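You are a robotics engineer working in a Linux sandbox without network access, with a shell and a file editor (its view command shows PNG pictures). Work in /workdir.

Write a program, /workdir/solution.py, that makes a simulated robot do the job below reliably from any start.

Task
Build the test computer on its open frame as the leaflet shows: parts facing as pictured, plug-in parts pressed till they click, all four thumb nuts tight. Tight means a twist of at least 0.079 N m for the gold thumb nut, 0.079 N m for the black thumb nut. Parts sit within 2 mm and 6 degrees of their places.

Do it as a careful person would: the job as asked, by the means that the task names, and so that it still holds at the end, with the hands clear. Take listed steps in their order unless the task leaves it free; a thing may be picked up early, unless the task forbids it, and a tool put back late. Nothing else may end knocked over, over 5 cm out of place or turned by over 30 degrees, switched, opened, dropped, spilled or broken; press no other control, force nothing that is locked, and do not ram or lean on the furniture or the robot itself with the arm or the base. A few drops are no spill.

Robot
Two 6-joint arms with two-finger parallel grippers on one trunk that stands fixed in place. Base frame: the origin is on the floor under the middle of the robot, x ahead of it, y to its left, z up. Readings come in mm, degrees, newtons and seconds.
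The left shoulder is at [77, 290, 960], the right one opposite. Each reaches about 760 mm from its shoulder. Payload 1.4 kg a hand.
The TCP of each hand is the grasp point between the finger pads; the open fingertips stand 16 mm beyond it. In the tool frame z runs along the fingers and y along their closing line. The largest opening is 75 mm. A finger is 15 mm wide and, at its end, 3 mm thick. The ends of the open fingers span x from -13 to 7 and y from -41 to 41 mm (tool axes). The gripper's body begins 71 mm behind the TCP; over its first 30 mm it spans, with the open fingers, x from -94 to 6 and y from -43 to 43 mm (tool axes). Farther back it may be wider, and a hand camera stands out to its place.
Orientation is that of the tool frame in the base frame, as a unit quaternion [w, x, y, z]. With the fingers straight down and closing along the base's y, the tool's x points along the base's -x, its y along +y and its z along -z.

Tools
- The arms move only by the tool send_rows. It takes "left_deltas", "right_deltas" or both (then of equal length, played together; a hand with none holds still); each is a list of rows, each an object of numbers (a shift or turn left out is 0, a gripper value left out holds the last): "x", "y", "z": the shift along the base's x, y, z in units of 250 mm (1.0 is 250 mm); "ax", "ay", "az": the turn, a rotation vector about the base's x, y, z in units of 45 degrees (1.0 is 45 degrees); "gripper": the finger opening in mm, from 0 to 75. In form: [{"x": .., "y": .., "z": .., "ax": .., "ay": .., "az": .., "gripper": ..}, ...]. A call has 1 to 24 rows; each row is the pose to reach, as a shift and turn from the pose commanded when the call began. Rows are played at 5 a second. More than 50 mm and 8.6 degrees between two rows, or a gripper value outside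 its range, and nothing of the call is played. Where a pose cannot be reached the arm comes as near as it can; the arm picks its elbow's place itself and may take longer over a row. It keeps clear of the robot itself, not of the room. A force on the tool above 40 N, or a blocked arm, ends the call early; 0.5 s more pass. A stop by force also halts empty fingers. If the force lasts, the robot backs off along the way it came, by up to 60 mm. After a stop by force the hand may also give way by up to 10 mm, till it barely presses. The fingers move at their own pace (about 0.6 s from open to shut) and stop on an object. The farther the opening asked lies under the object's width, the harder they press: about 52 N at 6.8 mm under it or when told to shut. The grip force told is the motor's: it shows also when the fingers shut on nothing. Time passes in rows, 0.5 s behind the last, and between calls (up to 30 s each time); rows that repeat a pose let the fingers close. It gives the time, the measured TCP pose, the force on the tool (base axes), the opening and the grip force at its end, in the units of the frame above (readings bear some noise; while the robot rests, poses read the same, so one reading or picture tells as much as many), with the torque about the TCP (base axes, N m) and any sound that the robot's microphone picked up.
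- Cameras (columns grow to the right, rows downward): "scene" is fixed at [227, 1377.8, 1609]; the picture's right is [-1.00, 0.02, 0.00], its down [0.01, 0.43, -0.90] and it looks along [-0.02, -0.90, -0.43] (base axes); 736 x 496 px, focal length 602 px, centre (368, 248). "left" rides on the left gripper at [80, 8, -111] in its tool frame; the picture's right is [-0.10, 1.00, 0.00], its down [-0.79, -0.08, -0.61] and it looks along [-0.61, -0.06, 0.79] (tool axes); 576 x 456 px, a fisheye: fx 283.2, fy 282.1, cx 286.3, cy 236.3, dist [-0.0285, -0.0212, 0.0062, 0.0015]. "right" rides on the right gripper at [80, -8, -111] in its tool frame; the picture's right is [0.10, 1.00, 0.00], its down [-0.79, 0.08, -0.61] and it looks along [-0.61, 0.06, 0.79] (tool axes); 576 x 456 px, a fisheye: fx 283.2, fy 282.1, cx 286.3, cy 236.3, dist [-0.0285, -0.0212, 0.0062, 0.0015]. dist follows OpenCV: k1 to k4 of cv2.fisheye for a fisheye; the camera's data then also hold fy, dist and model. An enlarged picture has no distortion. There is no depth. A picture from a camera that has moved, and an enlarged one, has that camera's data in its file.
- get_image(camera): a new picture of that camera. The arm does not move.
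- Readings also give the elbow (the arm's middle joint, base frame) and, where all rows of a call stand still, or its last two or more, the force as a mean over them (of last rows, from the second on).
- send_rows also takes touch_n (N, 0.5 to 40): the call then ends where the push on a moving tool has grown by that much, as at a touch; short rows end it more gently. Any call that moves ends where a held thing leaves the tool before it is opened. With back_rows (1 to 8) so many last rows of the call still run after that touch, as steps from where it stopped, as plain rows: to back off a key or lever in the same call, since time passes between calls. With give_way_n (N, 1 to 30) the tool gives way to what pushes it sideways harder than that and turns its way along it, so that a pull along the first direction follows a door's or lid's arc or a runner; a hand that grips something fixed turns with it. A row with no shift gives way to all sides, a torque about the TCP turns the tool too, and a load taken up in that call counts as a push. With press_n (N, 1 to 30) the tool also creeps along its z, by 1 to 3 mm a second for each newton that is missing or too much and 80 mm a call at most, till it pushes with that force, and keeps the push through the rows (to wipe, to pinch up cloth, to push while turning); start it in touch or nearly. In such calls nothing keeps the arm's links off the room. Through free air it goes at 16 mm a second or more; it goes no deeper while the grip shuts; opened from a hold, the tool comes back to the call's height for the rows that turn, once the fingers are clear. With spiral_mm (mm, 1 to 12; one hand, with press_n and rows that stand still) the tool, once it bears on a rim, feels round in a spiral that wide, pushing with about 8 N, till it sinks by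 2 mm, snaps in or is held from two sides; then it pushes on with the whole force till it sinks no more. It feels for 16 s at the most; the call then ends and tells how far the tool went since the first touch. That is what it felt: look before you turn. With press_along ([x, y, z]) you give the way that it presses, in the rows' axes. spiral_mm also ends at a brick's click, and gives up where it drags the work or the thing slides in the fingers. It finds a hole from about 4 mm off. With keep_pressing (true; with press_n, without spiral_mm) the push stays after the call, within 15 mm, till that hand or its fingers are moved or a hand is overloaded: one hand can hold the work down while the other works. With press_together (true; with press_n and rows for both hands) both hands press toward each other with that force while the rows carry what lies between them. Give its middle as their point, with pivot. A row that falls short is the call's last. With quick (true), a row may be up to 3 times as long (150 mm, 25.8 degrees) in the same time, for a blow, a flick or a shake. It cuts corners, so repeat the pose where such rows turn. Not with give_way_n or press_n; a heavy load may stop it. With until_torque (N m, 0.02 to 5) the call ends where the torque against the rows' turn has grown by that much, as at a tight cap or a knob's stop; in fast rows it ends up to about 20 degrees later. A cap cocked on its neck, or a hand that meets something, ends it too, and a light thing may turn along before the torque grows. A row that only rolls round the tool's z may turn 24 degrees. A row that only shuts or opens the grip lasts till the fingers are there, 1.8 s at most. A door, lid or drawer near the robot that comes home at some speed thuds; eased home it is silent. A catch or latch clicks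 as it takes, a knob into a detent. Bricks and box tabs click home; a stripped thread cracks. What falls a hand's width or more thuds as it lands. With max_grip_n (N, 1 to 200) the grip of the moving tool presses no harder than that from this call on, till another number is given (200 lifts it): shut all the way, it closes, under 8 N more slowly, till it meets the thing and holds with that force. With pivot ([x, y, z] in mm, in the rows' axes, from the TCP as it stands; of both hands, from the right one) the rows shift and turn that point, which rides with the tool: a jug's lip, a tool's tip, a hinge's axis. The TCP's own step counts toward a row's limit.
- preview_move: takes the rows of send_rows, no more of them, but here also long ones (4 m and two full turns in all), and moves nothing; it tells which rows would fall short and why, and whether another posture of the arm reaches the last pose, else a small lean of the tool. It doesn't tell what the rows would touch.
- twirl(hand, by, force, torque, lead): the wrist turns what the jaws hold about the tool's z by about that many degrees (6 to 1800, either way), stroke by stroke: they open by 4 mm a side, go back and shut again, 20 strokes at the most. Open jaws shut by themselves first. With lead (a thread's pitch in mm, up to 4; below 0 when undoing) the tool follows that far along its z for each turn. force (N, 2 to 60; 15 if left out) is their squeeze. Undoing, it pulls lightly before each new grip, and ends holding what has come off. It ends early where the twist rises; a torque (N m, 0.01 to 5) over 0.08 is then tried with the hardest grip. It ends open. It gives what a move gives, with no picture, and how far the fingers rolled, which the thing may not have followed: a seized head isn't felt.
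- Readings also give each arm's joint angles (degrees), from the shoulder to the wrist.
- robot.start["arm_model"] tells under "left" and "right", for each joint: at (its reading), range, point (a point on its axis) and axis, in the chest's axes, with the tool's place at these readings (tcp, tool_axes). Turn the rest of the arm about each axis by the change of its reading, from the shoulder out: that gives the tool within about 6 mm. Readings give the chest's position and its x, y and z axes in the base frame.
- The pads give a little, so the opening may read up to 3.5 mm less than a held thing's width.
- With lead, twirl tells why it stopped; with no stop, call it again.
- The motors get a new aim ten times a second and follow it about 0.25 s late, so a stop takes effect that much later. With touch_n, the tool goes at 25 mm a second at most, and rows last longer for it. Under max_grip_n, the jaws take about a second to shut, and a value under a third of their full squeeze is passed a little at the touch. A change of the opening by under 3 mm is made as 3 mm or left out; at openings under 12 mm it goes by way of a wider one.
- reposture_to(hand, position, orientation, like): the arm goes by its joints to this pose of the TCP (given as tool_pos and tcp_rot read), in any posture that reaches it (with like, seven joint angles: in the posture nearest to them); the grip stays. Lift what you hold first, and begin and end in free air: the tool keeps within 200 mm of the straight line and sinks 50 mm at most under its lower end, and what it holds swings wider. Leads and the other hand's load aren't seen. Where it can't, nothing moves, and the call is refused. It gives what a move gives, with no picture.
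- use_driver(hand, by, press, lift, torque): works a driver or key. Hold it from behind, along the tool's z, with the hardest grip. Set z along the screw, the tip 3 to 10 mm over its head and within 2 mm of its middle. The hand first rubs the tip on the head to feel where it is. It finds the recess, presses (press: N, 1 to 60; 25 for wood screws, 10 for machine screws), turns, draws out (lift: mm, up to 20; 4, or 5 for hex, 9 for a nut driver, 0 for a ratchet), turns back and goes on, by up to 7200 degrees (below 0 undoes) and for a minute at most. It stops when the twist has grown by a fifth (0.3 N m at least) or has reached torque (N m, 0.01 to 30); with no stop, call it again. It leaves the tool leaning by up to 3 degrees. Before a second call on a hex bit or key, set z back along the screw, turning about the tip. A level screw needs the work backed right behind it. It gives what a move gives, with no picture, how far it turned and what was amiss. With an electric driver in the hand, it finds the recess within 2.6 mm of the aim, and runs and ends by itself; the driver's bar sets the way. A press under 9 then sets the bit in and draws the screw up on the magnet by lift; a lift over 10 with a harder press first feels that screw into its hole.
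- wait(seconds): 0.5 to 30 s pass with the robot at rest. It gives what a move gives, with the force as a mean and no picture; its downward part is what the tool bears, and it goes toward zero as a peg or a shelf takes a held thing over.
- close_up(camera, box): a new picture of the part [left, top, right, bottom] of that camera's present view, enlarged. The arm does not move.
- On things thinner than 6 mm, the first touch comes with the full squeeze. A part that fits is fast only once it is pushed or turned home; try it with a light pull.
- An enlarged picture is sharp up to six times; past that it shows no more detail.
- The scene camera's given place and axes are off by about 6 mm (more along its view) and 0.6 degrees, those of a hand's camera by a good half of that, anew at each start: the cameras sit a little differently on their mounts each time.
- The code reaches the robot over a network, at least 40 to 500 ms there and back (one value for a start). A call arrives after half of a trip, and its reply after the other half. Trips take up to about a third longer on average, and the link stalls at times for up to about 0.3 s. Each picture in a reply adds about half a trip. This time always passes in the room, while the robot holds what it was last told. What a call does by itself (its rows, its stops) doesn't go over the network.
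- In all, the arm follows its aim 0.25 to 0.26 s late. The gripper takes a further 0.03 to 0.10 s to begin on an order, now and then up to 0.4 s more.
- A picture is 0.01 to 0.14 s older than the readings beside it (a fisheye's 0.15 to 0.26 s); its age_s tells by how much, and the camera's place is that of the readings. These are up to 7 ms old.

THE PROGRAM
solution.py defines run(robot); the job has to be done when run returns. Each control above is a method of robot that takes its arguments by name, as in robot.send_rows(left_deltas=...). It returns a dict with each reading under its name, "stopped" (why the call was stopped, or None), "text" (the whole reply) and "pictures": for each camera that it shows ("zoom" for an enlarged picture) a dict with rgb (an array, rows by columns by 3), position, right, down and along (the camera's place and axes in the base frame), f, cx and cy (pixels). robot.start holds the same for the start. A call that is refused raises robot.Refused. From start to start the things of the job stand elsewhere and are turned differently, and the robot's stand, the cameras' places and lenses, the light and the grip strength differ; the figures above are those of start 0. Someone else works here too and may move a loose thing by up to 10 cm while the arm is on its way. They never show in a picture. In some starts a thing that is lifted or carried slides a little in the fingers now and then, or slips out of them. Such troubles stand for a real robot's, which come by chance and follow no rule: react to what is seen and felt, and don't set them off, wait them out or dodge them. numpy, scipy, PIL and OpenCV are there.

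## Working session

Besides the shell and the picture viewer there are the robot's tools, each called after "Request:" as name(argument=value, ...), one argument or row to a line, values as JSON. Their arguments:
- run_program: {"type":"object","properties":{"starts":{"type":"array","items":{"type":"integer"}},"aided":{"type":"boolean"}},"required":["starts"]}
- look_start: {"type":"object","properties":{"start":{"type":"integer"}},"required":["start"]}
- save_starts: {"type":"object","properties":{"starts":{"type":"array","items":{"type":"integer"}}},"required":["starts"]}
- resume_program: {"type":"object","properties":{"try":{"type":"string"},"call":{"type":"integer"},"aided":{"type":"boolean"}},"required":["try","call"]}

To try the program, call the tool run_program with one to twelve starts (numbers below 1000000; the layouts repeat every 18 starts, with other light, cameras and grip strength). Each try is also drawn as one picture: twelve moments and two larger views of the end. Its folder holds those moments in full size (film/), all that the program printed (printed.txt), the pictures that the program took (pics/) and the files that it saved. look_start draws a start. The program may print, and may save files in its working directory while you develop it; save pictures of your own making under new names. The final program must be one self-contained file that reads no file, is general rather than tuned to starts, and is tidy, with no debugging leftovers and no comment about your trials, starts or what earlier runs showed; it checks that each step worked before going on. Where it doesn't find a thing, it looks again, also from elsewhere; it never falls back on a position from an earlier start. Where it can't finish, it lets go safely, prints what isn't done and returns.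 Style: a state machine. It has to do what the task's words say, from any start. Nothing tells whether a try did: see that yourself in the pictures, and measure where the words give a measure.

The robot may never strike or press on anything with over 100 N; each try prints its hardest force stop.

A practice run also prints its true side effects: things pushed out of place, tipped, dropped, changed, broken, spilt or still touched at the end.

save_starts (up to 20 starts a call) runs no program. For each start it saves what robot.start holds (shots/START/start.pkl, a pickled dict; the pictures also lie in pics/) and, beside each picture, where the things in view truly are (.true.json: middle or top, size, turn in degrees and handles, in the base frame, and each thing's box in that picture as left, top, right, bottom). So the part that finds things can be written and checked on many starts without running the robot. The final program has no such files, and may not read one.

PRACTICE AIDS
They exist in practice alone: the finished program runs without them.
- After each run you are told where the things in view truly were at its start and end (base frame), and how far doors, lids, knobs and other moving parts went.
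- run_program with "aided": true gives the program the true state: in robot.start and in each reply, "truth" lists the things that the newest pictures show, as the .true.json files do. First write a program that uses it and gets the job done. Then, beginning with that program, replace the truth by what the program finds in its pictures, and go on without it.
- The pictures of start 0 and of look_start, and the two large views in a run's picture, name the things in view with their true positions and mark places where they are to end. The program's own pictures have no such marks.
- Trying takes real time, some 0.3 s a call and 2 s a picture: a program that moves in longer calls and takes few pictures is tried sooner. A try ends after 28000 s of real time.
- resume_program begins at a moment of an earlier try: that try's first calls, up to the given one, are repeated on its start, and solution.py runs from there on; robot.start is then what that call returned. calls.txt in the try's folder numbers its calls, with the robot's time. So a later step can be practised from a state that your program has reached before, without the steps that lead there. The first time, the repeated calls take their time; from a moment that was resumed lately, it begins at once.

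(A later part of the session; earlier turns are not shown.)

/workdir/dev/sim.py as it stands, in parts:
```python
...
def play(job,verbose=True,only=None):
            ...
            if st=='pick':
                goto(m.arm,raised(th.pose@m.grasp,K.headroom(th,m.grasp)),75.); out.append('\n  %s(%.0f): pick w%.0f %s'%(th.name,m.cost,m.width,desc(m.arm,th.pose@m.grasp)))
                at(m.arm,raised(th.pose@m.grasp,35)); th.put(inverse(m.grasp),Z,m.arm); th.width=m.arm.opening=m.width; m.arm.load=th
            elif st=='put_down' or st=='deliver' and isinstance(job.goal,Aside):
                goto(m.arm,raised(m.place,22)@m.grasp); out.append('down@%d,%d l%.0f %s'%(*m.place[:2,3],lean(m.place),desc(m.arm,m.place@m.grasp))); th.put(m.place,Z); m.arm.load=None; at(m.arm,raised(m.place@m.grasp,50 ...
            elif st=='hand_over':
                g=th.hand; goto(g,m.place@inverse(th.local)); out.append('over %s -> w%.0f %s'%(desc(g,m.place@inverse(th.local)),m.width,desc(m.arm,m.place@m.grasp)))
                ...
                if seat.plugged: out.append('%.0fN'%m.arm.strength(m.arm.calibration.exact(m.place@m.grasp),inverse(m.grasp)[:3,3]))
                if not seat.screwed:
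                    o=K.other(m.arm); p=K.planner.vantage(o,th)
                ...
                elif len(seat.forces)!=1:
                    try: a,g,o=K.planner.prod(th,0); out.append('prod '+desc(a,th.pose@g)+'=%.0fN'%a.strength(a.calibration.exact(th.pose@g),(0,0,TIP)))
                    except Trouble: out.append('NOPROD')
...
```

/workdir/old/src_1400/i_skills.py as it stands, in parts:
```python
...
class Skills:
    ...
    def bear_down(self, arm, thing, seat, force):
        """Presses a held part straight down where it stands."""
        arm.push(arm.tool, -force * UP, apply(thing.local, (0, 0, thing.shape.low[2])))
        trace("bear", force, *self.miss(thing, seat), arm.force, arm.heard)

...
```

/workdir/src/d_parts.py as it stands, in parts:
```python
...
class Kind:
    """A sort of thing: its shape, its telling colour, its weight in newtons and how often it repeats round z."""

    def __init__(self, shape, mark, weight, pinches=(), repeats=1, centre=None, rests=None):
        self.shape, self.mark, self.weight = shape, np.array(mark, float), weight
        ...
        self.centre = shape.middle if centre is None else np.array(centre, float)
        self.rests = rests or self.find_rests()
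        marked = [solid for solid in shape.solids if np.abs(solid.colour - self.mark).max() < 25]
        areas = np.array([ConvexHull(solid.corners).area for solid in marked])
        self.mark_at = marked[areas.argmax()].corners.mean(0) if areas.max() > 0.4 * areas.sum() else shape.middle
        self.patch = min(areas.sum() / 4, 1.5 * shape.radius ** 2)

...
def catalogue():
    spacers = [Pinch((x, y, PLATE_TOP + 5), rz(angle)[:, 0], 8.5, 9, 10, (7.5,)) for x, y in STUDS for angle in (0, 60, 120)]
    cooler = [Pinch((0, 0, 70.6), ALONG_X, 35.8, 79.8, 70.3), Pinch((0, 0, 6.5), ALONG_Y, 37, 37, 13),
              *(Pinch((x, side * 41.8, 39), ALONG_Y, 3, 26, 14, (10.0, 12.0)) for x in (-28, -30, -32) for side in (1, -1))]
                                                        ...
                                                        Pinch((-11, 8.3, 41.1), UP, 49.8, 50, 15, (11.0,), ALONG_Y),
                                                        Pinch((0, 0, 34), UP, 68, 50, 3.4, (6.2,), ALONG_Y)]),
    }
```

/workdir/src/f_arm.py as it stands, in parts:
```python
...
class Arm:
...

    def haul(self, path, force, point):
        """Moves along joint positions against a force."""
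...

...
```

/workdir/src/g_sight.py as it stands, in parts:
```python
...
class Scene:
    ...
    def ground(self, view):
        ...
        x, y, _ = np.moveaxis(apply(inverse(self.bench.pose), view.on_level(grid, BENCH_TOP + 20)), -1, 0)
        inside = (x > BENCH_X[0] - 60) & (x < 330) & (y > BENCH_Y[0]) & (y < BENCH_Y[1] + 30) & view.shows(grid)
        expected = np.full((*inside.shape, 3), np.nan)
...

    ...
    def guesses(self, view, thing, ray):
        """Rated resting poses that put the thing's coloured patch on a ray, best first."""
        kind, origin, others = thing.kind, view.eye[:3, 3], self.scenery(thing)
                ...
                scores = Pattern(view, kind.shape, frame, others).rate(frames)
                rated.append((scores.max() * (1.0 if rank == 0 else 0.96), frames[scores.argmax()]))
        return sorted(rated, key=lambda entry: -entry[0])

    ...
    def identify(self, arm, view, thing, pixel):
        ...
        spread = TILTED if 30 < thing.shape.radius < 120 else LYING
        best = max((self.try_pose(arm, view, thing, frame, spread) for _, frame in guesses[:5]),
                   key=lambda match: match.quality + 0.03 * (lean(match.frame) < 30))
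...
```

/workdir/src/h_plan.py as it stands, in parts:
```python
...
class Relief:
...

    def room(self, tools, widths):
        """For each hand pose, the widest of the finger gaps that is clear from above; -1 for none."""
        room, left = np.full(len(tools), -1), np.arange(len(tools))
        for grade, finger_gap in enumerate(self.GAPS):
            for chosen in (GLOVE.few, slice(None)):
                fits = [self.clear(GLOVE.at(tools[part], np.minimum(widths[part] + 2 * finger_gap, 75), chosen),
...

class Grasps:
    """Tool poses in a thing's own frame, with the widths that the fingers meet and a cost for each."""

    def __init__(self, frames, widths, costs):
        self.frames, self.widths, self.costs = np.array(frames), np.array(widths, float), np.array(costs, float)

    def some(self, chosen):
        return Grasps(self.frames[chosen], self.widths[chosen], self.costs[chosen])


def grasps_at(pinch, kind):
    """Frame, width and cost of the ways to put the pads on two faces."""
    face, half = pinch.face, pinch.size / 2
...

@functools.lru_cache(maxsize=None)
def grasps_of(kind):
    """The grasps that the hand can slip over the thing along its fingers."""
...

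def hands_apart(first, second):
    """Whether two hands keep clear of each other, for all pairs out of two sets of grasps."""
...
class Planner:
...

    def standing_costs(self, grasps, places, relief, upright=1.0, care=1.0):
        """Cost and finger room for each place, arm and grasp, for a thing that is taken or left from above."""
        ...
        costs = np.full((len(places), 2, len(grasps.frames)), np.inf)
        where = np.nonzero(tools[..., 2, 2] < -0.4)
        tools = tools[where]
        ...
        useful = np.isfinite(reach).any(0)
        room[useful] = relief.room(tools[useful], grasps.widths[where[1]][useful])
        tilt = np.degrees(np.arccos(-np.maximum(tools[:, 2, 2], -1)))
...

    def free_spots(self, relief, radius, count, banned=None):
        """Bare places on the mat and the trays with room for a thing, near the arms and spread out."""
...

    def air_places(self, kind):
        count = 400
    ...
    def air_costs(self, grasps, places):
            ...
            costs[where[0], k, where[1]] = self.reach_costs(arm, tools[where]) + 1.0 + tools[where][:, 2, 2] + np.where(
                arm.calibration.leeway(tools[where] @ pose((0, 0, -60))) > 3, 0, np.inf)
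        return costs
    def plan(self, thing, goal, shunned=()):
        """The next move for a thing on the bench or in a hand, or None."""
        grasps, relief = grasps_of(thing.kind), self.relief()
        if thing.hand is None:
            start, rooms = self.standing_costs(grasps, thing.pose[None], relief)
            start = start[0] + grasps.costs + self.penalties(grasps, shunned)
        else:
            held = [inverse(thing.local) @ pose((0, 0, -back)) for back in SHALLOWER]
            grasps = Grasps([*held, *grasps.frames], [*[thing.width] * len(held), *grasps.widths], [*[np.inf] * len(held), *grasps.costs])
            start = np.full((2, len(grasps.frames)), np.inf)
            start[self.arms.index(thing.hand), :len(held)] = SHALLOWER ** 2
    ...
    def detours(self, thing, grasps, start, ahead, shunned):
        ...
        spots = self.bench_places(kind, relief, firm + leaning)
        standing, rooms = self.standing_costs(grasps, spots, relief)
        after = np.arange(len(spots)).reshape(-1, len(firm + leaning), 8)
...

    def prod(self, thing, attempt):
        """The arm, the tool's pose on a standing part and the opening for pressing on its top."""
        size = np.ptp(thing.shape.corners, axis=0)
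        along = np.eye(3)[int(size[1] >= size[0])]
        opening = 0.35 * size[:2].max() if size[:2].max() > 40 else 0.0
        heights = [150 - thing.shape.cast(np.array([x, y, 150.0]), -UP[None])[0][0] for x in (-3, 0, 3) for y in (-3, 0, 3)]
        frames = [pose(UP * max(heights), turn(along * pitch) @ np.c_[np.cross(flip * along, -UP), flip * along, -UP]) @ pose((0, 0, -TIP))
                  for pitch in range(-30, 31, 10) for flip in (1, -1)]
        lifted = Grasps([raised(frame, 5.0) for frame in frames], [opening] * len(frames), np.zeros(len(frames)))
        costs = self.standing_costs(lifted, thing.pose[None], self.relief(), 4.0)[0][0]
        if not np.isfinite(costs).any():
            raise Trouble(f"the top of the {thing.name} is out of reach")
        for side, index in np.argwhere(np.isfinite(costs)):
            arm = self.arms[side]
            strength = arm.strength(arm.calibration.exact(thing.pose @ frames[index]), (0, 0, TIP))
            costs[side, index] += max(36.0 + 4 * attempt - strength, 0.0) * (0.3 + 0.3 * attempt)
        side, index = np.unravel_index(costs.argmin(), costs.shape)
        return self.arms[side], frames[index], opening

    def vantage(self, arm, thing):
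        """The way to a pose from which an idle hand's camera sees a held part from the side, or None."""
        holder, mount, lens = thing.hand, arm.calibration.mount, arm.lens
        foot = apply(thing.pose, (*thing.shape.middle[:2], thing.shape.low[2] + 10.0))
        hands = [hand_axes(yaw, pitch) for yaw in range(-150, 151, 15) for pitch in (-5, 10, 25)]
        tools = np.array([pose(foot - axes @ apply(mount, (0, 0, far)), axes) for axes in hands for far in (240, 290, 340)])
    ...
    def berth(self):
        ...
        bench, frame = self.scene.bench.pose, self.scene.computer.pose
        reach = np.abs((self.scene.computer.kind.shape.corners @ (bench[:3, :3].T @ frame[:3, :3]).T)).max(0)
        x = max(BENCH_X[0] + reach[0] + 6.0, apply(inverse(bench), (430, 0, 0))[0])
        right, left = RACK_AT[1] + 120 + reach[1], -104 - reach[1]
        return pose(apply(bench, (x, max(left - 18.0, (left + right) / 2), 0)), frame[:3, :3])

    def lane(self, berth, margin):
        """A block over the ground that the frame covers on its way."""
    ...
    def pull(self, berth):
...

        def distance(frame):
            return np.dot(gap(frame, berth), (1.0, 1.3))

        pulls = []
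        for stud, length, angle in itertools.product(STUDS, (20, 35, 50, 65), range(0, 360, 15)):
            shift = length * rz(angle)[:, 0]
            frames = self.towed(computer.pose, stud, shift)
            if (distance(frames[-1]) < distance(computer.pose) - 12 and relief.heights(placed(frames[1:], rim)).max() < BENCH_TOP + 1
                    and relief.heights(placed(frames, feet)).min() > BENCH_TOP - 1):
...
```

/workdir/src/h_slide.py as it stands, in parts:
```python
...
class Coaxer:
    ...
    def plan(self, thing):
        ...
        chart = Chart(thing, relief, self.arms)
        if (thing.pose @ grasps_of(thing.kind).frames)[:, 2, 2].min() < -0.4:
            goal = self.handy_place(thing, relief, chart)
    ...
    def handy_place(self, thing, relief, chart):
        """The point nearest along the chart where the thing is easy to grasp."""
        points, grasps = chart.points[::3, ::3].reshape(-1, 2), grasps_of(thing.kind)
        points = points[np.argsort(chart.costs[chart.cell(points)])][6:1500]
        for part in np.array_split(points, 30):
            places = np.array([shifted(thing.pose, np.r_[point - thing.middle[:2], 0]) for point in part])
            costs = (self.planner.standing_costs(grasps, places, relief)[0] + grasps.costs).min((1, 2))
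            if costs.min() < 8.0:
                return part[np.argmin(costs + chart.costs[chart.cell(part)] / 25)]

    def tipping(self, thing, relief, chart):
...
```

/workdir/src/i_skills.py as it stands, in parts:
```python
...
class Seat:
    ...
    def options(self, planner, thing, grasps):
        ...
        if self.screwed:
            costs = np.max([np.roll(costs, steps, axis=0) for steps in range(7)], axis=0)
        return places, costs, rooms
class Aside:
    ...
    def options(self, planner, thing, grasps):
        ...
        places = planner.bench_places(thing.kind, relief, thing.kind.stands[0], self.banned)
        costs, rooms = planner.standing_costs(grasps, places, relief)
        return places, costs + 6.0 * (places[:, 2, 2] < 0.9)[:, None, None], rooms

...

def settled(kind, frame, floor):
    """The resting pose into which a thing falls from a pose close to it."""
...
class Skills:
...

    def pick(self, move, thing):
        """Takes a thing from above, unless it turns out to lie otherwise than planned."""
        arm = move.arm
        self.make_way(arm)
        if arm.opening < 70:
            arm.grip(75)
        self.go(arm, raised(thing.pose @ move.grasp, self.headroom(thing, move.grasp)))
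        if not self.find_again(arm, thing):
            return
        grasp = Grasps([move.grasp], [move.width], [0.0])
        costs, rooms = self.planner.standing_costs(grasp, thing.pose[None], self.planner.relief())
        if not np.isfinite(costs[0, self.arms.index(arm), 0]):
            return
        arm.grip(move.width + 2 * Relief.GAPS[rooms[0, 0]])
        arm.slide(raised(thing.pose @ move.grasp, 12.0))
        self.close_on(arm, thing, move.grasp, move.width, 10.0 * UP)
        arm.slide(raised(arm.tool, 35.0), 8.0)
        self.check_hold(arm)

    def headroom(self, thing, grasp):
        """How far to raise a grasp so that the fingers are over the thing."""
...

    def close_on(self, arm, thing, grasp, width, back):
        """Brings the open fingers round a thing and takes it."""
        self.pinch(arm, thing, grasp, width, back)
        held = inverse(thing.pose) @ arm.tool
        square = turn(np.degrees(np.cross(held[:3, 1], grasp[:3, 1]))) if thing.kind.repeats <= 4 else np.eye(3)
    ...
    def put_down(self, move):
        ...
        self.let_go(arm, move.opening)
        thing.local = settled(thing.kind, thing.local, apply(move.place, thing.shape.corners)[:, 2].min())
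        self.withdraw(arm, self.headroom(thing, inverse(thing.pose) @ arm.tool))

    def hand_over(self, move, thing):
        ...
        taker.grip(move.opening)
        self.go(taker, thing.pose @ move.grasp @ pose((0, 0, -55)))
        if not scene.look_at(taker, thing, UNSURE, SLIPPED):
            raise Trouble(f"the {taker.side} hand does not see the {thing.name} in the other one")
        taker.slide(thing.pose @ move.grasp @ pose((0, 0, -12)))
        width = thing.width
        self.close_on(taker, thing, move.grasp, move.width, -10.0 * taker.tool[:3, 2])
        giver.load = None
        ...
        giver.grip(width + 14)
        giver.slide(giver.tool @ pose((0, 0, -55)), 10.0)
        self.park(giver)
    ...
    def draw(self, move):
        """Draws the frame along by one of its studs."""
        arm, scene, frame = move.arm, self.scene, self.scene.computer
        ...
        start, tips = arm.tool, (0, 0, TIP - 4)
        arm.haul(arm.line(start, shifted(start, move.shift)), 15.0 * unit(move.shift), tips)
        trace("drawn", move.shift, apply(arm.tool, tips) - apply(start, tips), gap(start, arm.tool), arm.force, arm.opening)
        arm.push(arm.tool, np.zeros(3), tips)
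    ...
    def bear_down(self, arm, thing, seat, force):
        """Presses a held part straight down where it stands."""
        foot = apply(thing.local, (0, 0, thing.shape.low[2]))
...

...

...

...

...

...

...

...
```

```bash
cd /workdir
cat > /tmp/e1.py <<'E'
exec(open('dev/ed.py').read())
P='src/h_plan.py'
swap(P,'class Grasps:','def grasps_at(','''class Grasps:
    """Tool poses in a thing's own frame, with the widths that the fingers meet, a cost and the widest finger gap for each."""

    def __init__(self, frames, widths, costs, rooms=None):
        self.frames, self.widths, self.costs = np.array(frames), np.array(widths, float), np.array(costs, float)
        self.rooms = np.full(len(self.costs), 2) if rooms is None else np.array(rooms)

    def some(self, chosen):
        return Grasps(self.frames[chosen], self.widths[chosen], self.costs[chosen], self.rooms[chosen])


''')
swap(P,'@functools.lru_cache(maxsize=None)\ndef grasps_of','def hands_apart','''def own_rooms(shape, frames, widths):
    """For each grasp, the widest of the finger gaps with which the hand slips over a shape; -1 for none."""
    rooms = np.full(len(frames), -1)
    for grade, finger_gap in enumerate(Relief.GAPS):
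        good = np.flatnonzero(rooms == grade - 1)
        for back in (0, 12, 26, 45):
            points = GLOVE.at(frames[good] @ backed(back), np.minimum(widths[good] + 2 * finger_gap, 75))
            owner, spot = np.nonzero(((points > shape.low - 8) & (points < shape.high + 8)).all(-1))
            touch = [shape.distance(points[owner[part], spot[part]]) < 0.4 + 2.0 * GLOVE.extras[spot[part]]
                     for part in np.array_split(np.arange(len(owner)), len(owner) // 5000 + 1)]
            good = np.delete(good, owner[np.concatenate(touch)])
        rooms[good] = grade
    return rooms


@functools.lru_cache(maxsize=None)
def grasps_of(kind):
    """The grasps that the hand can slip over the thing along its fingers."""
    grasps = Grasps(*zip(*(grasp for pinch in kind.pinches for grasp in grasps_at(pinch, kind))))
    grasps.rooms = own_rooms(kind.shape, grasps.frames, grasps.widths)
    return grasps.some(grasps.rooms >= 0)


def one_grasp(kind, frame, width):
    return Grasps([frame], [width], [0.0], np.maximum(own_rooms(kind.shape, frame[None], np.array([width])), 0))


''')
sub(P,'''class Grasps:
''','''STAND_OFF = 55.0


def backed(distance):
    """The step of a hand back along its fingers."""
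    return pose((0, 0, -distance))


class Grasps:
''')
sub(P,'def standing_costs(self, grasps, places, relief, upright=1.0, care=1.0):','def standing_costs(self, grasps, places, relief, upright=1.0, care=1.0, steep=0.4):')
sub(P,'where = np.nonzero(tools[..., 2, 2] < -0.4)','where = np.nonzero(tools[..., 2, 2] < -steep)')
sub(P,'room[useful] = relief.room(tools[useful], grasps.widths[where[1]][useful])','room[useful] = np.minimum(relief.room(tools[useful], grasps.widths[where[1]][useful]), grasps.rooms[where[1]][useful])')
swap(P,'    def free_spots(','    def air_places','''    def taking_costs(self, grasps, places, relief, whole):
        """The same for a hand that comes and goes along its fingers. whole: the scene with the thing itself."""
        costs, rooms = self.standing_costs(grasps, places, relief, steep=0.12)
        place, index = np.nonzero(np.isfinite(costs).any(1))
        tools = places[place] @ grasps.frames[index] @ backed(STAND_OFF)
        free = whole.room(tools, grasps.widths[index] + 2 * Relief.GAPS[rooms[place, index]], 1) >= 0
        costs[place, :, index] += np.where([free & (arm.calibration.leeway(tools) > 0) for arm in self.arms], 0.0, np.inf).T
        return costs, rooms

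    def free_spots(self, relief, radius, banned=None):
        """Bare places on the mat and the trays with room for a thing: some near each arm and some near both."""
        heights = relief.plain if banned is None else np.maximum(relief.plain, banned.plain)
        space = sum(cv2.distanceTransform((np.abs(heights - floor) < 1.0).astype(np.uint8), cv2.DIST_L2, 5)[::10, ::10]
                    for floor in (BENCH_TOP, BENCH_TOP + 4.0))
        inland = relief.spaces(-1.0, np.inf)[::10, ::10]
        cells = np.argwhere((space > radius + 12) & (inland > radius + 35))
        points = np.c_[cells * 10 + Relief.CORNER, heights[::10, ::10][tuple(cells.T)]]
        distances = [np.linalg.norm(points[:, :2] - arm.chain.base[:2], axis=1) for arm in self.arms]
        roominess = (3.0 * np.minimum(space - radius, 35) + 1.5 * np.minimum(inland - radius, 90))[tuple(cells.T)]
        chosen = [spaced(points, np.argsort(1.5 * np.abs(distance - 380) - roominess + 0.25 * np.abs(points[:, 1])), 60.0, count)
                  for distance, count in zip([*distances, np.maximum(*distances)], (4, 4, 3))]
        return points[np.unique(np.concatenate(chosen)).astype(int)]

    def bench_places(self, kind, relief, rests, banned=None):
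        spots = self.free_spots(relief, 0.8 * kind.shape.radius, banned)
        return np.array([pose(spot, rz(yaw)) @ rest for spot in spots for rest in rests for yaw in range(0, 360, 45)]).reshape(-1, 4, 4)

''')
sub(P,'''    def room(self, tools, widths):''','''    def room(self, tools, widths, grades=3):''')
sub(P,'''        for grade, finger_gap in enumerate(self.GAPS):
            for chosen''','''        for grade, finger_gap in enumerate(self.GAPS[:grades]):
            for chosen''')
sub(P,'''        grasps, relief = grasps_of(thing.kind), self.relief()
        if thing.hand is None:
            start, rooms = self.standing_costs(grasps, thing.pose[None], relief)
''','''        grasps = grasps_of(thing.kind)
        if thing.hand is None:
            start, rooms = self.taking_costs(grasps, thing.pose[None], self.relief(thing), self.relief())
''')
sub(P,'''            held = [inverse(thing.local) @ pose((0, 0, -back)) for back in SHALLOWER]
            grasps = Grasps([*held, *grasps.frames], [*[thing.width] * len(held), *grasps.widths], [*[np.inf] * len(held), *grasps.costs])
''','''            held = [one_grasp(thing.kind, inverse(thing.local) @ backed(back), thing.width) for back in SHALLOWER]
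            grasps = Grasps(*(np.concatenate([getattr(each, field) for each in (*held, grasps)]) for field in vars(grasps)))
            grasps.costs[:len(held)] = np.inf
''')
sub(P,'standing, rooms = self.standing_costs(grasps, spots, relief)','standing, rooms = self.taking_costs(grasps, spots, relief, relief)')
sub(P,'arm.calibration.leeway(tools[where] @ pose((0, 0, -60))) > 3','arm.calibration.leeway(tools[where] @ backed(STAND_OFF)) > 3')
swap(P,'    def prod(','    def vantage','''    def prod(self, thing, attempt):
        """The arm, the tool's pose on a standing part and the opening for pressing on its top."""
        size, crown = np.ptp(thing.shape.corners, axis=0)[:2], thing.kind.crown
        along, across = np.eye(3)[np.argsort(-size)]
        tips, touches = oblong((-5.9, 6.6), (-2.8, 2.8), TIP), []
        tilts = [np.eye(3), *(turn(axis * angle) for axis in (along, across) for angle in range(-40, 41, 10) if angle)]
        for tilt, closing in itertools.product(tilts, (along, -along, across, -across)):
            axes = tilt @ np.c_[np.cross(closing, -UP), closing, -UP]
            touching = tips[tips @ axes[2] < (tips @ axes[2]).min() + 0.1]
            spread = size.max() > 40 and abs(axes[:, 1] @ along) > 0.999
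            wobble = (size.min() < 20 < size.max() / 2) * (12.5 - np.ptp(touching @ axes.T @ across)) * (0.2 + 0.1 * norm(crown[:2]))
            touches.append((pose(crown - axes @ touching.mean(0), axes), 0.35 * size.max() * spread, wobble))
        touches = Grasps(*zip(*touches))
        costs = self.standing_costs(touches, raised(thing.pose, 5.0)[None], self.relief(), 3.0)[0][0] + touches.costs
        if not np.isfinite(costs).any():
            raise Trouble(f"the top of the {thing.name} is out of reach")
        for side, index in np.argwhere(np.isfinite(costs)):
            arm, frame = self.arms[side], touches.frames[index]
            strength = arm.strength(arm.calibration.exact(thing.pose @ frame), apply(inverse(frame), crown))
            costs[side, index] += max(36.0 + 4 * attempt - strength, 0.0) * (0.3 + 0.3 * attempt)
        side, index = np.unravel_index(costs.argmin(), costs.shape)
        return self.arms[side], touches.frames[index], touches.widths[index]

''')
sub(P,'''        reach = np.abs((self.scene.computer.kind.shape.corners @ (bench[:3, :3].T @ frame[:3, :3]).T)).max(0)
''','''        square = rz(wrap(heading(bench) - heading(frame), 90)) @ frame[:3, :3]
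        reach = np.abs(self.scene.computer.kind.shape.corners @ (bench[:3, :3].T @ square).T).max(0)
''')
sub(P,'(left + right) / 2), 0)), frame[:3, :3])','(left + right) / 2), 0)), square)')
sub(P,'''        def distance(frame):
            return np.dot(gap(frame, berth), (1.0, 1.3))

''','''        def distance(frame):
            return self.remoteness(frame, berth)

''')
sub(P,'''    def lane(self''','''    @staticmethod
    def remoteness(frame, berth):
        away = (frame - berth)[:2, 3]
        return math.hypot(away[0], 0.6 * away[1]) + 1.2 * max(gap(frame, berth)[1] - 3.0, 0.0)

    def lane(self''')
sub(P,'distance(frames[-1]) < distance(computer.pose) - 12 and','distance(frames[-1]) < distance(computer.pose) - 6 and')
sub(P,'''itertools.product(STUDS, (20, 35, 50, 65), range''','''itertools.product(STUDS, (15, 25, 35, 50, 65), range''')
D='src/d_parts.py'
sub(D,'repeats=1, centre=None, rests=None):','repeats=1, centre=None, rests=None, crown=(0, 0)):')
sub(D,'''        self.rests = rests or self.find_rests()
''','''        self.rests = rests or self.find_rests()
        above = np.array([(*crown, 150.0)]) + [(x, y, 0) for x in (-3, 0, 3) for y in (-3, 0, 3)]
        self.crown = np.array([*crown, 150 - min(shape.cast(point, -UP[None])[0][0] for point in above)])
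''')
sub(D,'''    """A sort of thing: its shape, its telling colour, its weight in newtons and how often it repeats round z."""''',
'''    """A sort of thing: its shape, telling colour, weight in newtons, how often it repeats round z and where to press it."""''')
sub(D,'Pinch((0, 0, 6.5), ALONG_Y, 37, 37, 13),','*square_pinches(37, (0, 13)),')
sub(D,'(6.2,), ALONG_Y)]),','(6.2,), ALONG_Y)], crown=(0, 9.5)),')
F='src/f_arm.py'
sub(F,'''    def haul(self''','''    def lean_on(self, way, point):
        """Carries a push on to the hardest that the robot's own pressing gives, and lets it off."""
        q = self.posture.q
        creep = apply(self.chain.tool(q + self.yielding(q, way, point)) - self.chain.tool(q), point)
        self.play([self.aim] * 10, press_n=min(34.0 * unit(creep) @ way, 30.0), press_along=unit(creep).tolist())
        trace("leant", self.force, self.heard)
        self.relax()

    def haul(self''')
I='src/i_skills.py'
sub(I,'costs = np.max([np.roll(costs, steps, axis=0) for steps in range(7)], axis=0)','''turning = np.maximum.accumulate([np.roll(costs, steps, axis=0) for steps in range(7)])
            costs = np.minimum(turning[6], turning[3] + 8.0)''')
sub(I,'costs, rooms = planner.standing_costs(grasps, places, relief)\n        return places, costs + 6.0','costs, rooms = planner.taking_costs(grasps, places, relief, relief)\n        return places, costs + 6.0')
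swap(I,'    def pick(self','    def headroom','''    def pick(self, move, thing):
        """Takes a thing up, unless it turns out to lie otherwise than planned."""
        arm, planner = move.arm, self.planner
        self.make_way(arm)
        arm.grip(move.opening)
        self.go(arm, thing.pose @ move.grasp @ backed(STAND_OFF))
        if not self.find_again(arm, thing):
            return
        grasp = one_grasp(thing.kind, move.grasp, move.width)
        costs, rooms = planner.standing_costs(grasp, thing.pose[None], planner.relief(thing), steep=0.0)
        if not np.isfinite(costs[0, self.arms.index(arm), 0]):
            return
        if abs(move.width + 2 * Relief.GAPS[rooms[0, 0]] - move.opening) > 1:
            arm.grip(move.width + 2 * Relief.GAPS[rooms[0, 0]])
        self.close_on(arm, thing, move.grasp, move.width)
        arm.slide(raised(arm.tool, 35.0), 8.0)
        self.check_hold(arm)

''')
sub(I,'''    def close_on(self, arm, thing, grasp, width, back):
        """Brings the open fingers round a thing and takes it."""
        self.pinch(arm, thing, grasp, width, back)
''','''    def close_on(self, arm, thing, grasp, width):
        """Brings the open fingers round a thing and takes it."""
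        before, near = (thing.pose @ grasp @ backed(distance) for distance in (32.0, 12.0))
        arm.follow(arm.line(arm.tool, before) + arm.line(before, near), 12.0)
        self.pinch(arm, thing, grasp, width, -10.0 * near[:3, 2])
''')
sub(I,'''floor = ''','''floor = ''',0) if False else None
sub(I,'''apply(move.place, thing.shape.corners)[:, 2].min())
        self.withdraw(arm, self.headroom(thing, inverse(thing.pose) @ arm.tool))''','''apply(move.place, thing.shape.corners)[:, 2].min())
        arm.slide(raised(arm.tool @ backed(STAND_OFF), 3.0), 8.0)''')
sub(I,'self.go(taker, thing.pose @ move.grasp @ pose((0, 0, -55)))','self.go(taker, thing.pose @ move.grasp @ backed(STAND_OFF))')
sub(I,'''        taker.slide(thing.pose @ move.grasp @ pose((0, 0, -12)))
''','')
sub(I,'self.close_on(taker, thing, move.grasp, move.width, -10.0 * taker.tool[:3, 2])','self.close_on(taker, thing, move.grasp, move.width)')
sub(I,'giver.slide(giver.tool @ pose((0, 0, -55)), 10.0)','giver.slide(giver.tool @ backed(STAND_OFF), 10.0)')
sub(I,'''        arm.haul(arm.line(start, shifted(start, move.shift)), 15.0 * unit(move.shift), tips)
''','''        with contextlib.suppress(Trouble):
            arm.haul(arm.line(start, shifted(start, move.shift)), 10.0 * unit(move.shift) + 8.0 * UP, tips)
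''')
sub(I,'"""Draws the frame along by one of its studs."""','"""Draws the frame along by one of its studs, taking some of its weight."""')
swap(I,'    def insert(self','    def expect','''    def look_in_touch(self, arm, thing, seat):
        self.call_witness(thing)
        arm.calibration.wander(20.0)
        self.watch(arm, thing, seat)
        arm.calibration.wander(20.0)
        trace("in touch", *self.miss(thing, seat))

    def insert(self, arm, thing, seat, radius):
        """One try at setting a held part into its socket and pressing it home. Gives whether it is in."""
        self.feel_in(arm, thing, seat, radius)
        if not self.inside(thing, seat) and not arm.clicks:
            self.look_in_touch(arm, thing, seat)
        across, heights = self.miss(thing, seat)
        if self.inside(thing, seat):
            self.lower(arm, thing, seat, seat.early - 1.5)
        elif not (seat.plugged and norm(across) < 1.3 and heights.max() < seat.rim - 0.5):
            return arm.clicks > 0
        limit = arm.strength(arm.posture.q, thing.local[:3, 3])
        for force in np.unique(np.minimum(seat.forces, limit)):
            if not arm.clicks:
                self.bear_down(arm, thing, seat, force)
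        self.ease(arm)
        if heights.max() > seat.rim - 2.5 and seat.plugged and not arm.clicks:
            self.look_in_touch(arm, thing, seat)
            return self.inside(thing, seat)
        return True

    def fit(self, move, seat):
        """Sets a held part into its place, presses it till it clicks if it is to, and lets go of it."""
        arm, thing = move.arm, move.arm.load
        self.carry_to(arm, thing, seat)
        arm.clicks = 0
        if not any(self.insert(arm, thing, seat, radius) for radius in (1.5, 2.0, 2.0, 2.5, 3.0)):
            raise Trouble(f"the {thing.name} does not go into its place")
        seat.fast = seat.plugged and arm.clicks > 0
        self.let_go(arm, move.opening)
        self.expect(thing, seat)
        self.withdraw(arm, self.headroom(thing, inverse(thing.pose) @ arm.tool))

''')
sub(I,'''        foot = apply(thing.local, (0, 0, thing.shape.low[2]))
        arm.push(arm.tool, -min(force, arm.strength(arm.posture.q, foot)) * UP, foot)
''','''        arm.push(arm.tool, -force * UP, apply(thing.local, (0, 0, thing.shape.low[2])))
''')
swap(I,'    def press(self','    def settle','''    def press(self, thing, seat):
        """Sets a part that stands in its socket upright under the fingertips, and presses it until it clicks."""
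        arm, touch, opening = self.planner.prod(thing, seat.presses)
        self.make_way(arm)
        self.go(arm, raised(thing.pose @ touch, 25.0))
        self.sight_in(arm, thing, seat)
        arm.grip(opening)
        upright, tips = self.place(seat) @ touch, apply(inverse(touch), thing.kind.crown)
        sway = apply(thing.pose - self.place(seat), thing.kind.crown)
        way = -unit(upright[:3, :3] @ touch[:3, :3].T @ thing.kind.crown)
        self.settle(arm, lambda: raised(shifted(upright, sway), 3.0), 8.0 * UP)
        arm.clicks = 0
        arm.slide(raised(shifted(upright, sway), -1.0), 2.5)
        limit = arm.strength(arm.posture.q, tips)
        with contextlib.suppress(Trouble):
            arm.push(arm.tool, -5.0 * UP, tips)
            arm.haul(arm.line(arm.tool, raised(upright, (arm.tool - upright)[2, 3])), 5.0 * way, tips)
            for force in np.unique(np.minimum((14, 21, 27, 31, 35), limit)):
                if not arm.clicks:
                    arm.push(raised(upright, (arm.tool - upright)[2, 3]), force * way, tips)
                    trace("press", force, (arm.tool - upright)[:3, 3], turn_of(arm.tool @ inverse(upright)), arm.force, arm.heard)
            if not arm.clicks and seat.presses > 0:
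                arm.push(arm.tool, min(46.0, 2.2 * limit) * way, tips, 2)
            elif not arm.clicks and limit < 30:
                arm.lean_on(way, tips)
        seat.fast |= arm.clicks > 0
        arm.push(arm.tool, np.zeros(3), tips, 3)
        self.expect(thing, seat)
        self.withdraw(arm, 25.0)
        return arm

''')
J='src/j_job.py'
sub(J,'if gap(computer.pose, self.berth)[0] > 22.0 or','if self.planner.remoteness(computer.pose, self.berth) > (25.0 if self.berth[0, 3] < 460 else 12.0) or')
G='src/g_sight.py'
sub(G,'rated.append((scores.max() * (1.0 if rank == 0 else 0.96), frames[scores.argmax()]))\n        return sorted(rated, key=lambda entry: -entry[0])',
'''rated.append((scores.max() * (1.0 if rank == 0 else 0.96), frames[scores.argmax()], rank))
        rated.sort(key=lambda entry: -entry[0])
        ranks = [rank for *_, rank in rated]
        return [entry[:2] for k, entry in enumerate(rated) if k < 3 or ranks[:k].count(ranks[k]) < 1 + (len(kind.rests) < 4)]''')
sub(G,'"""Rated resting poses that put the thing\'s coloured patch on a ray, best first."""','"""Rated resting poses that put the thing\'s coloured patch on a ray: the best ones, and the best on each side."""')
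sub(G,'for _, frame in guesses[:5]),','for _, frame in guesses[:8]),')
sub(G,'(y > BENCH_Y[0]) & (y < BENCH_Y[1] + 30)','(y > BENCH_Y[0] - 50) & (y < BENCH_Y[1] + 30)')
S='src/h_slide.py'
sub(S,'''        if (thing.pose @ grasps_of(thing.kind).frames)[:, 2, 2].min() < -0.4:''','''        if (thing.pose @ grasps_of(thing.kind).frames)[:, 2, 2].min() < -0.12:''')
sub(S,'''        """The point nearest along the chart where the thing is easy to grasp."""
        points, grasps = chart.points[::3, ::3].reshape(-1, 2), grasps_of(thing.kind)
        points = points[np.argsort(chart.costs[chart.cell(points)])][6:1500]
        for part in np.array_split(points, 30):
            places = np.array([shifted(thing.pose, np.r_[point - thing.middle[:2], 0]) for point in part])
            costs = (self.planner.standing_costs(grasps, places, relief)[0] + grasps.costs).min((1, 2))
            if costs.min() < 8.0:
                return part[np.argmin(costs + chart.costs[chart.cell(part)] / 25)]
''','''        """The point nearest along the chart where the thing is easy to grasp, unless it is so where it lies."""
        points, grasps = chart.points[::3, ::3].reshape(-1, 2), grasps_of(thing.kind)
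        points = points[np.argsort(chart.costs[chart.cell(points)])][6:1500]
        for part in [thing.middle[None, :2], *np.array_split(points, 30)]:
            places = np.array([shifted(thing.pose, np.r_[point - thing.middle[:2], 0]) for point in part])
            costs = (self.planner.taking_costs(grasps, places, relief, relief)[0] + grasps.costs).min((1, 2))
            if costs.min() < (9.0 if len(part) > 1 else 7.0):
                return part[np.argmin(costs + chart.costs[chart.cell(part)] / 25)] if len(part) > 1 else None
''')
M='dev/sim.py'
sub(M,"goto(m.arm,raised(th.pose@m.grasp,K.headroom(th,m.grasp)),75.)","goto(m.arm,th.pose@m.grasp@backed(55),m.opening)")
sub(M,"th.put(m.place,Z); m.arm.load=None; at(m.arm,raised(m.place@m.grasp,50))\n            elif st=='hand_over'","th.put(settled(th.kind,m.place,apply(m.place,th.shape.corners)[:,2].min()),Z); m.arm.load=None; at(m.arm,m.place@m.grasp@backed(55))\n            elif st=='hand_over'")
sub(M,"if not seat.screwed:","if False:")
sub(M,"out.append('prod '+desc(a,th.pose@g)+'=%.0fN'%a.strength(a.calibration.exact(th.pose@g),(0,0,TIP)))","out.append('prod '+desc(a,th.pose@g)+'o%d=%.0fN'%(o,a.strength(a.calibration.exact(th.pose@g),(0,0,TIP))))")
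E
python3 /tmp/e1.py && cat > /tmp/t.py <<'E'
exec(open('/workdir/lib.py').read())
for n,k in catalogue().items():
    t=time.time(); g=grasps_of(k); print(n,len(g.frames),np.bincount(g.rooms,minlength=3),k.crown,len(k.rests),'%.1fs'%(time.time()-t))
E
OMP_NUM_THREADS=1 python3 /tmp/t.py; grep -n "^def wrap" -A4 src/a_geom.py; grep -n "^def apply" -A4 src/a_geom.py;  grep -n "^def turn_of" -A3 src/a_geom.py; grep -n "^def spaced" -A12 src/*.py | cut -c1-150
```

```text
cz=18.0(0.1) cp=8.2(0.0) cy=1.7(0.0) cd=7.3(0.0) c0=4.9(0.1) c1=22.4(0.1) x0=-23.8(0.1) x1=3.0(0.1) z0=11.1(0.1) z1=36.4(0.1) ch=1.9(0.1) p0=-4.0(0.0) p1=-2.2(0.0) ky=4.1(0.0) h=11.0(0.0) pl=23.9(0.0) top=38.1(0.1) n0=10.6(0.1) n1=13.4(0.1) [0.47 0.53 0.58]
cz=18.1(0.0) cp=8.2(0.0) cy=1.8(0.0) cd=7.4(0.0) c0=5.3(0.1) c1=22.6(0.1) x0=-23.9(0.1) x1=3.1(0.1) z0=11.1(0.1) z1=36.5(0.1) ch=1.5(0.1) p0=-4.0(0.0) p1=-2.3(0.0) ky=4.1(0.0) h=11.0(0.0) pl=24.1(0.0) top=38.3(0.1) n0=10.6(0.1) n1=13.4(0.1) [0.44 0.54 0.6 ]
cz=18.0(0.1) cp=8.2(0.0) cy=1.7(0.0) cd=7.3(0.0) c0=4.9(0.1) c1=22.4(0.1) x0=-23.8(0.1) x1=3.0(0.1) z0=11.1(0.1) z1=36.4(0.1) ch=1.9(0.1) p0=-4.0(0.0) p1=-2.2(0.0) ky=4.1(0.0) h=11.0(0.0) pl=23.9(0.0) top=38.1(0.1) n0=10.6(0.1) n1=13.4(0.1) [0.47 0.53 0.58]
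3 0.65
4 0.7
5 0.66
6 0.58
7 0.52
8 0.68
130:def wrap(angle, period=360.0):
131-    return (angle + period / 2) % period - period / 2
132-
133-
134-def norm(vector):
54:def apply(frame, points):
55-    return np.asarray(points, float) @ frame[:3, :3].T + frame[:3, 3]
56-
57-
58-def shifted(frame, shift):
25:def turn_of(matrix):
26-    """Rotation vector of a rotation matrix or pose."""
27-    return Rotation.from_matrix(matrix[:3, :3]).as_rotvec(degrees=True)
28-
src/a_geom.py:100:def spaced(points, order, distance, count):
src/a_geom.py-101-    """Indices of the first points in an order that keep a distance from each other."""
src/a_geom.py-102-    chosen = []
src/a_geom.py-103-    for index in order:
src/a_geom.py-104-        if not chosen or np.linalg.norm(points[chosen] - points[index], axis=1).min() > distance:
src/a_geom.py-105-            chosen.append(index)
src/a_geom.py-106-            if len(chosen) == count:
src/a_geom.py-107-                break
src/a_geom.py-108-    return chosen
src/a_geom.py-109-
src/a_geom.py-110-
src/a_geom.py-111-def blend(first, second, share):
src/a_geom.py-112-    swing = turn_of(second[:3, :3] @ first[:3, :3].T)Traceback (most recent call last):
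  File "/tmp/e1.py", line 3, in <module>
    swap(P,'class Grasps:','def grasps_at(','''class Grasps:
    ~~~~^^^^^^^^^^^^^^^^^^^^^^^^^^^^^^^^^^^^^^^^^^^^^^^^^^^^
        """Tool poses in a thing's own frame, with the widths that the fingers meet, a cost and the widest finger gap for each."""
        ^^^^^^^^^^^^^^^^^^^^^^^^^^^^^^^^^^^^^^^^^^^^^^^^^^^^^^^^^^^^^^^^^^^^^^^^^^^^^^^^^^^^^^^^^^^^^^^^^^^^^^^^^^^^^^^^^^^^^^^^^^
    ...<8 lines>...
    
    
    ''')
    ^^^^
  File "<string>", line 5, in swap
IndexError: list index out of range
```

```bash
cd /workdir; ls; wc -l src/*.py dev/*.py; cat dev/ed.py; wc /tmp/e1.py; diff -rq src old/src_1420
```

```text
dev
dump.py
lib.py
m.py
mk.py
old
p.sh
pics
runs
shots
sims.sh
solution.py
src
start0
tab.py
   146 src/a_geom.py
    68 src/b_kin.py
   490 src/c_vision.py
   210 src/d_models.py
   101 src/d_parts.py
   178 src/e_world.py
   201 src/f_arm.py
   297 src/g_sight.py
   472 src/h_plan.py
   150 src/h_slide.py
   595 src/i_skills.py
   189 src/j_job.py
    26 dev/base0.py
    75 dev/base1.py
    30 dev/cal1.py
    40 dev/cal2.py
     6 dev/ck.py
     6 dev/ed.py
    28 dev/fake.py
    83 dev/fitmodel.py
     9 dev/go.py
    86 dev/harness.py
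    36 dev/kin.py
    28 dev/layouts.py
    47 dev/m_board.py
    29 dev/m_cpu.py
    25 dev/m_finger.py
    25 dev/m_frame.py
    19 dev/m_small.py
    60 dev/m_trayb.py
    18 dev/off.py
    49 dev/raw.py
    94 dev/sim.py
    17 dev/t_bench.py
    34 dev/tools.py
    19 dev/trace.py
    56 dev/x1.py
    31 dev/x2.py
    28 dev/x3.py
    15 dev/x4.py
    24 dev/x_push.py
    35 dev/x_push2.py
     6 dev/y1.py
    11 dev/y2.py
    23 dev/y3.py
    17 dev/y4.py
    22 dev/y5.py
     5 dev/y6.py
    45 dev/z1.py
    45 dev/z2.py
  4349 total
def sub(path,a,b,n=1):
    path='/workdir/src/'+[f for f in __import__('os').listdir('/workdir/src') if f.startswith(path)][0] if len(path)==1 else path
    s=open(path).read(); assert s.count(a)>=1,(path,a); assert n==0 or s.count(a)==1,('many',path,a); open(path,'w').write(s.replace(a,b))
def swap(path,start,end,new):
    path='/workdir/src/'+[f for f in __import__('os').listdir('/workdir/src') if f.startswith(path)][0]
    s=open(path).read(); i=s.index(start); j=s.index(end,i+1) if end else len(s); open(path,'w').write(s[:i]+new+s[j:])
  325  2159 20981 /tmp/e1.py
```

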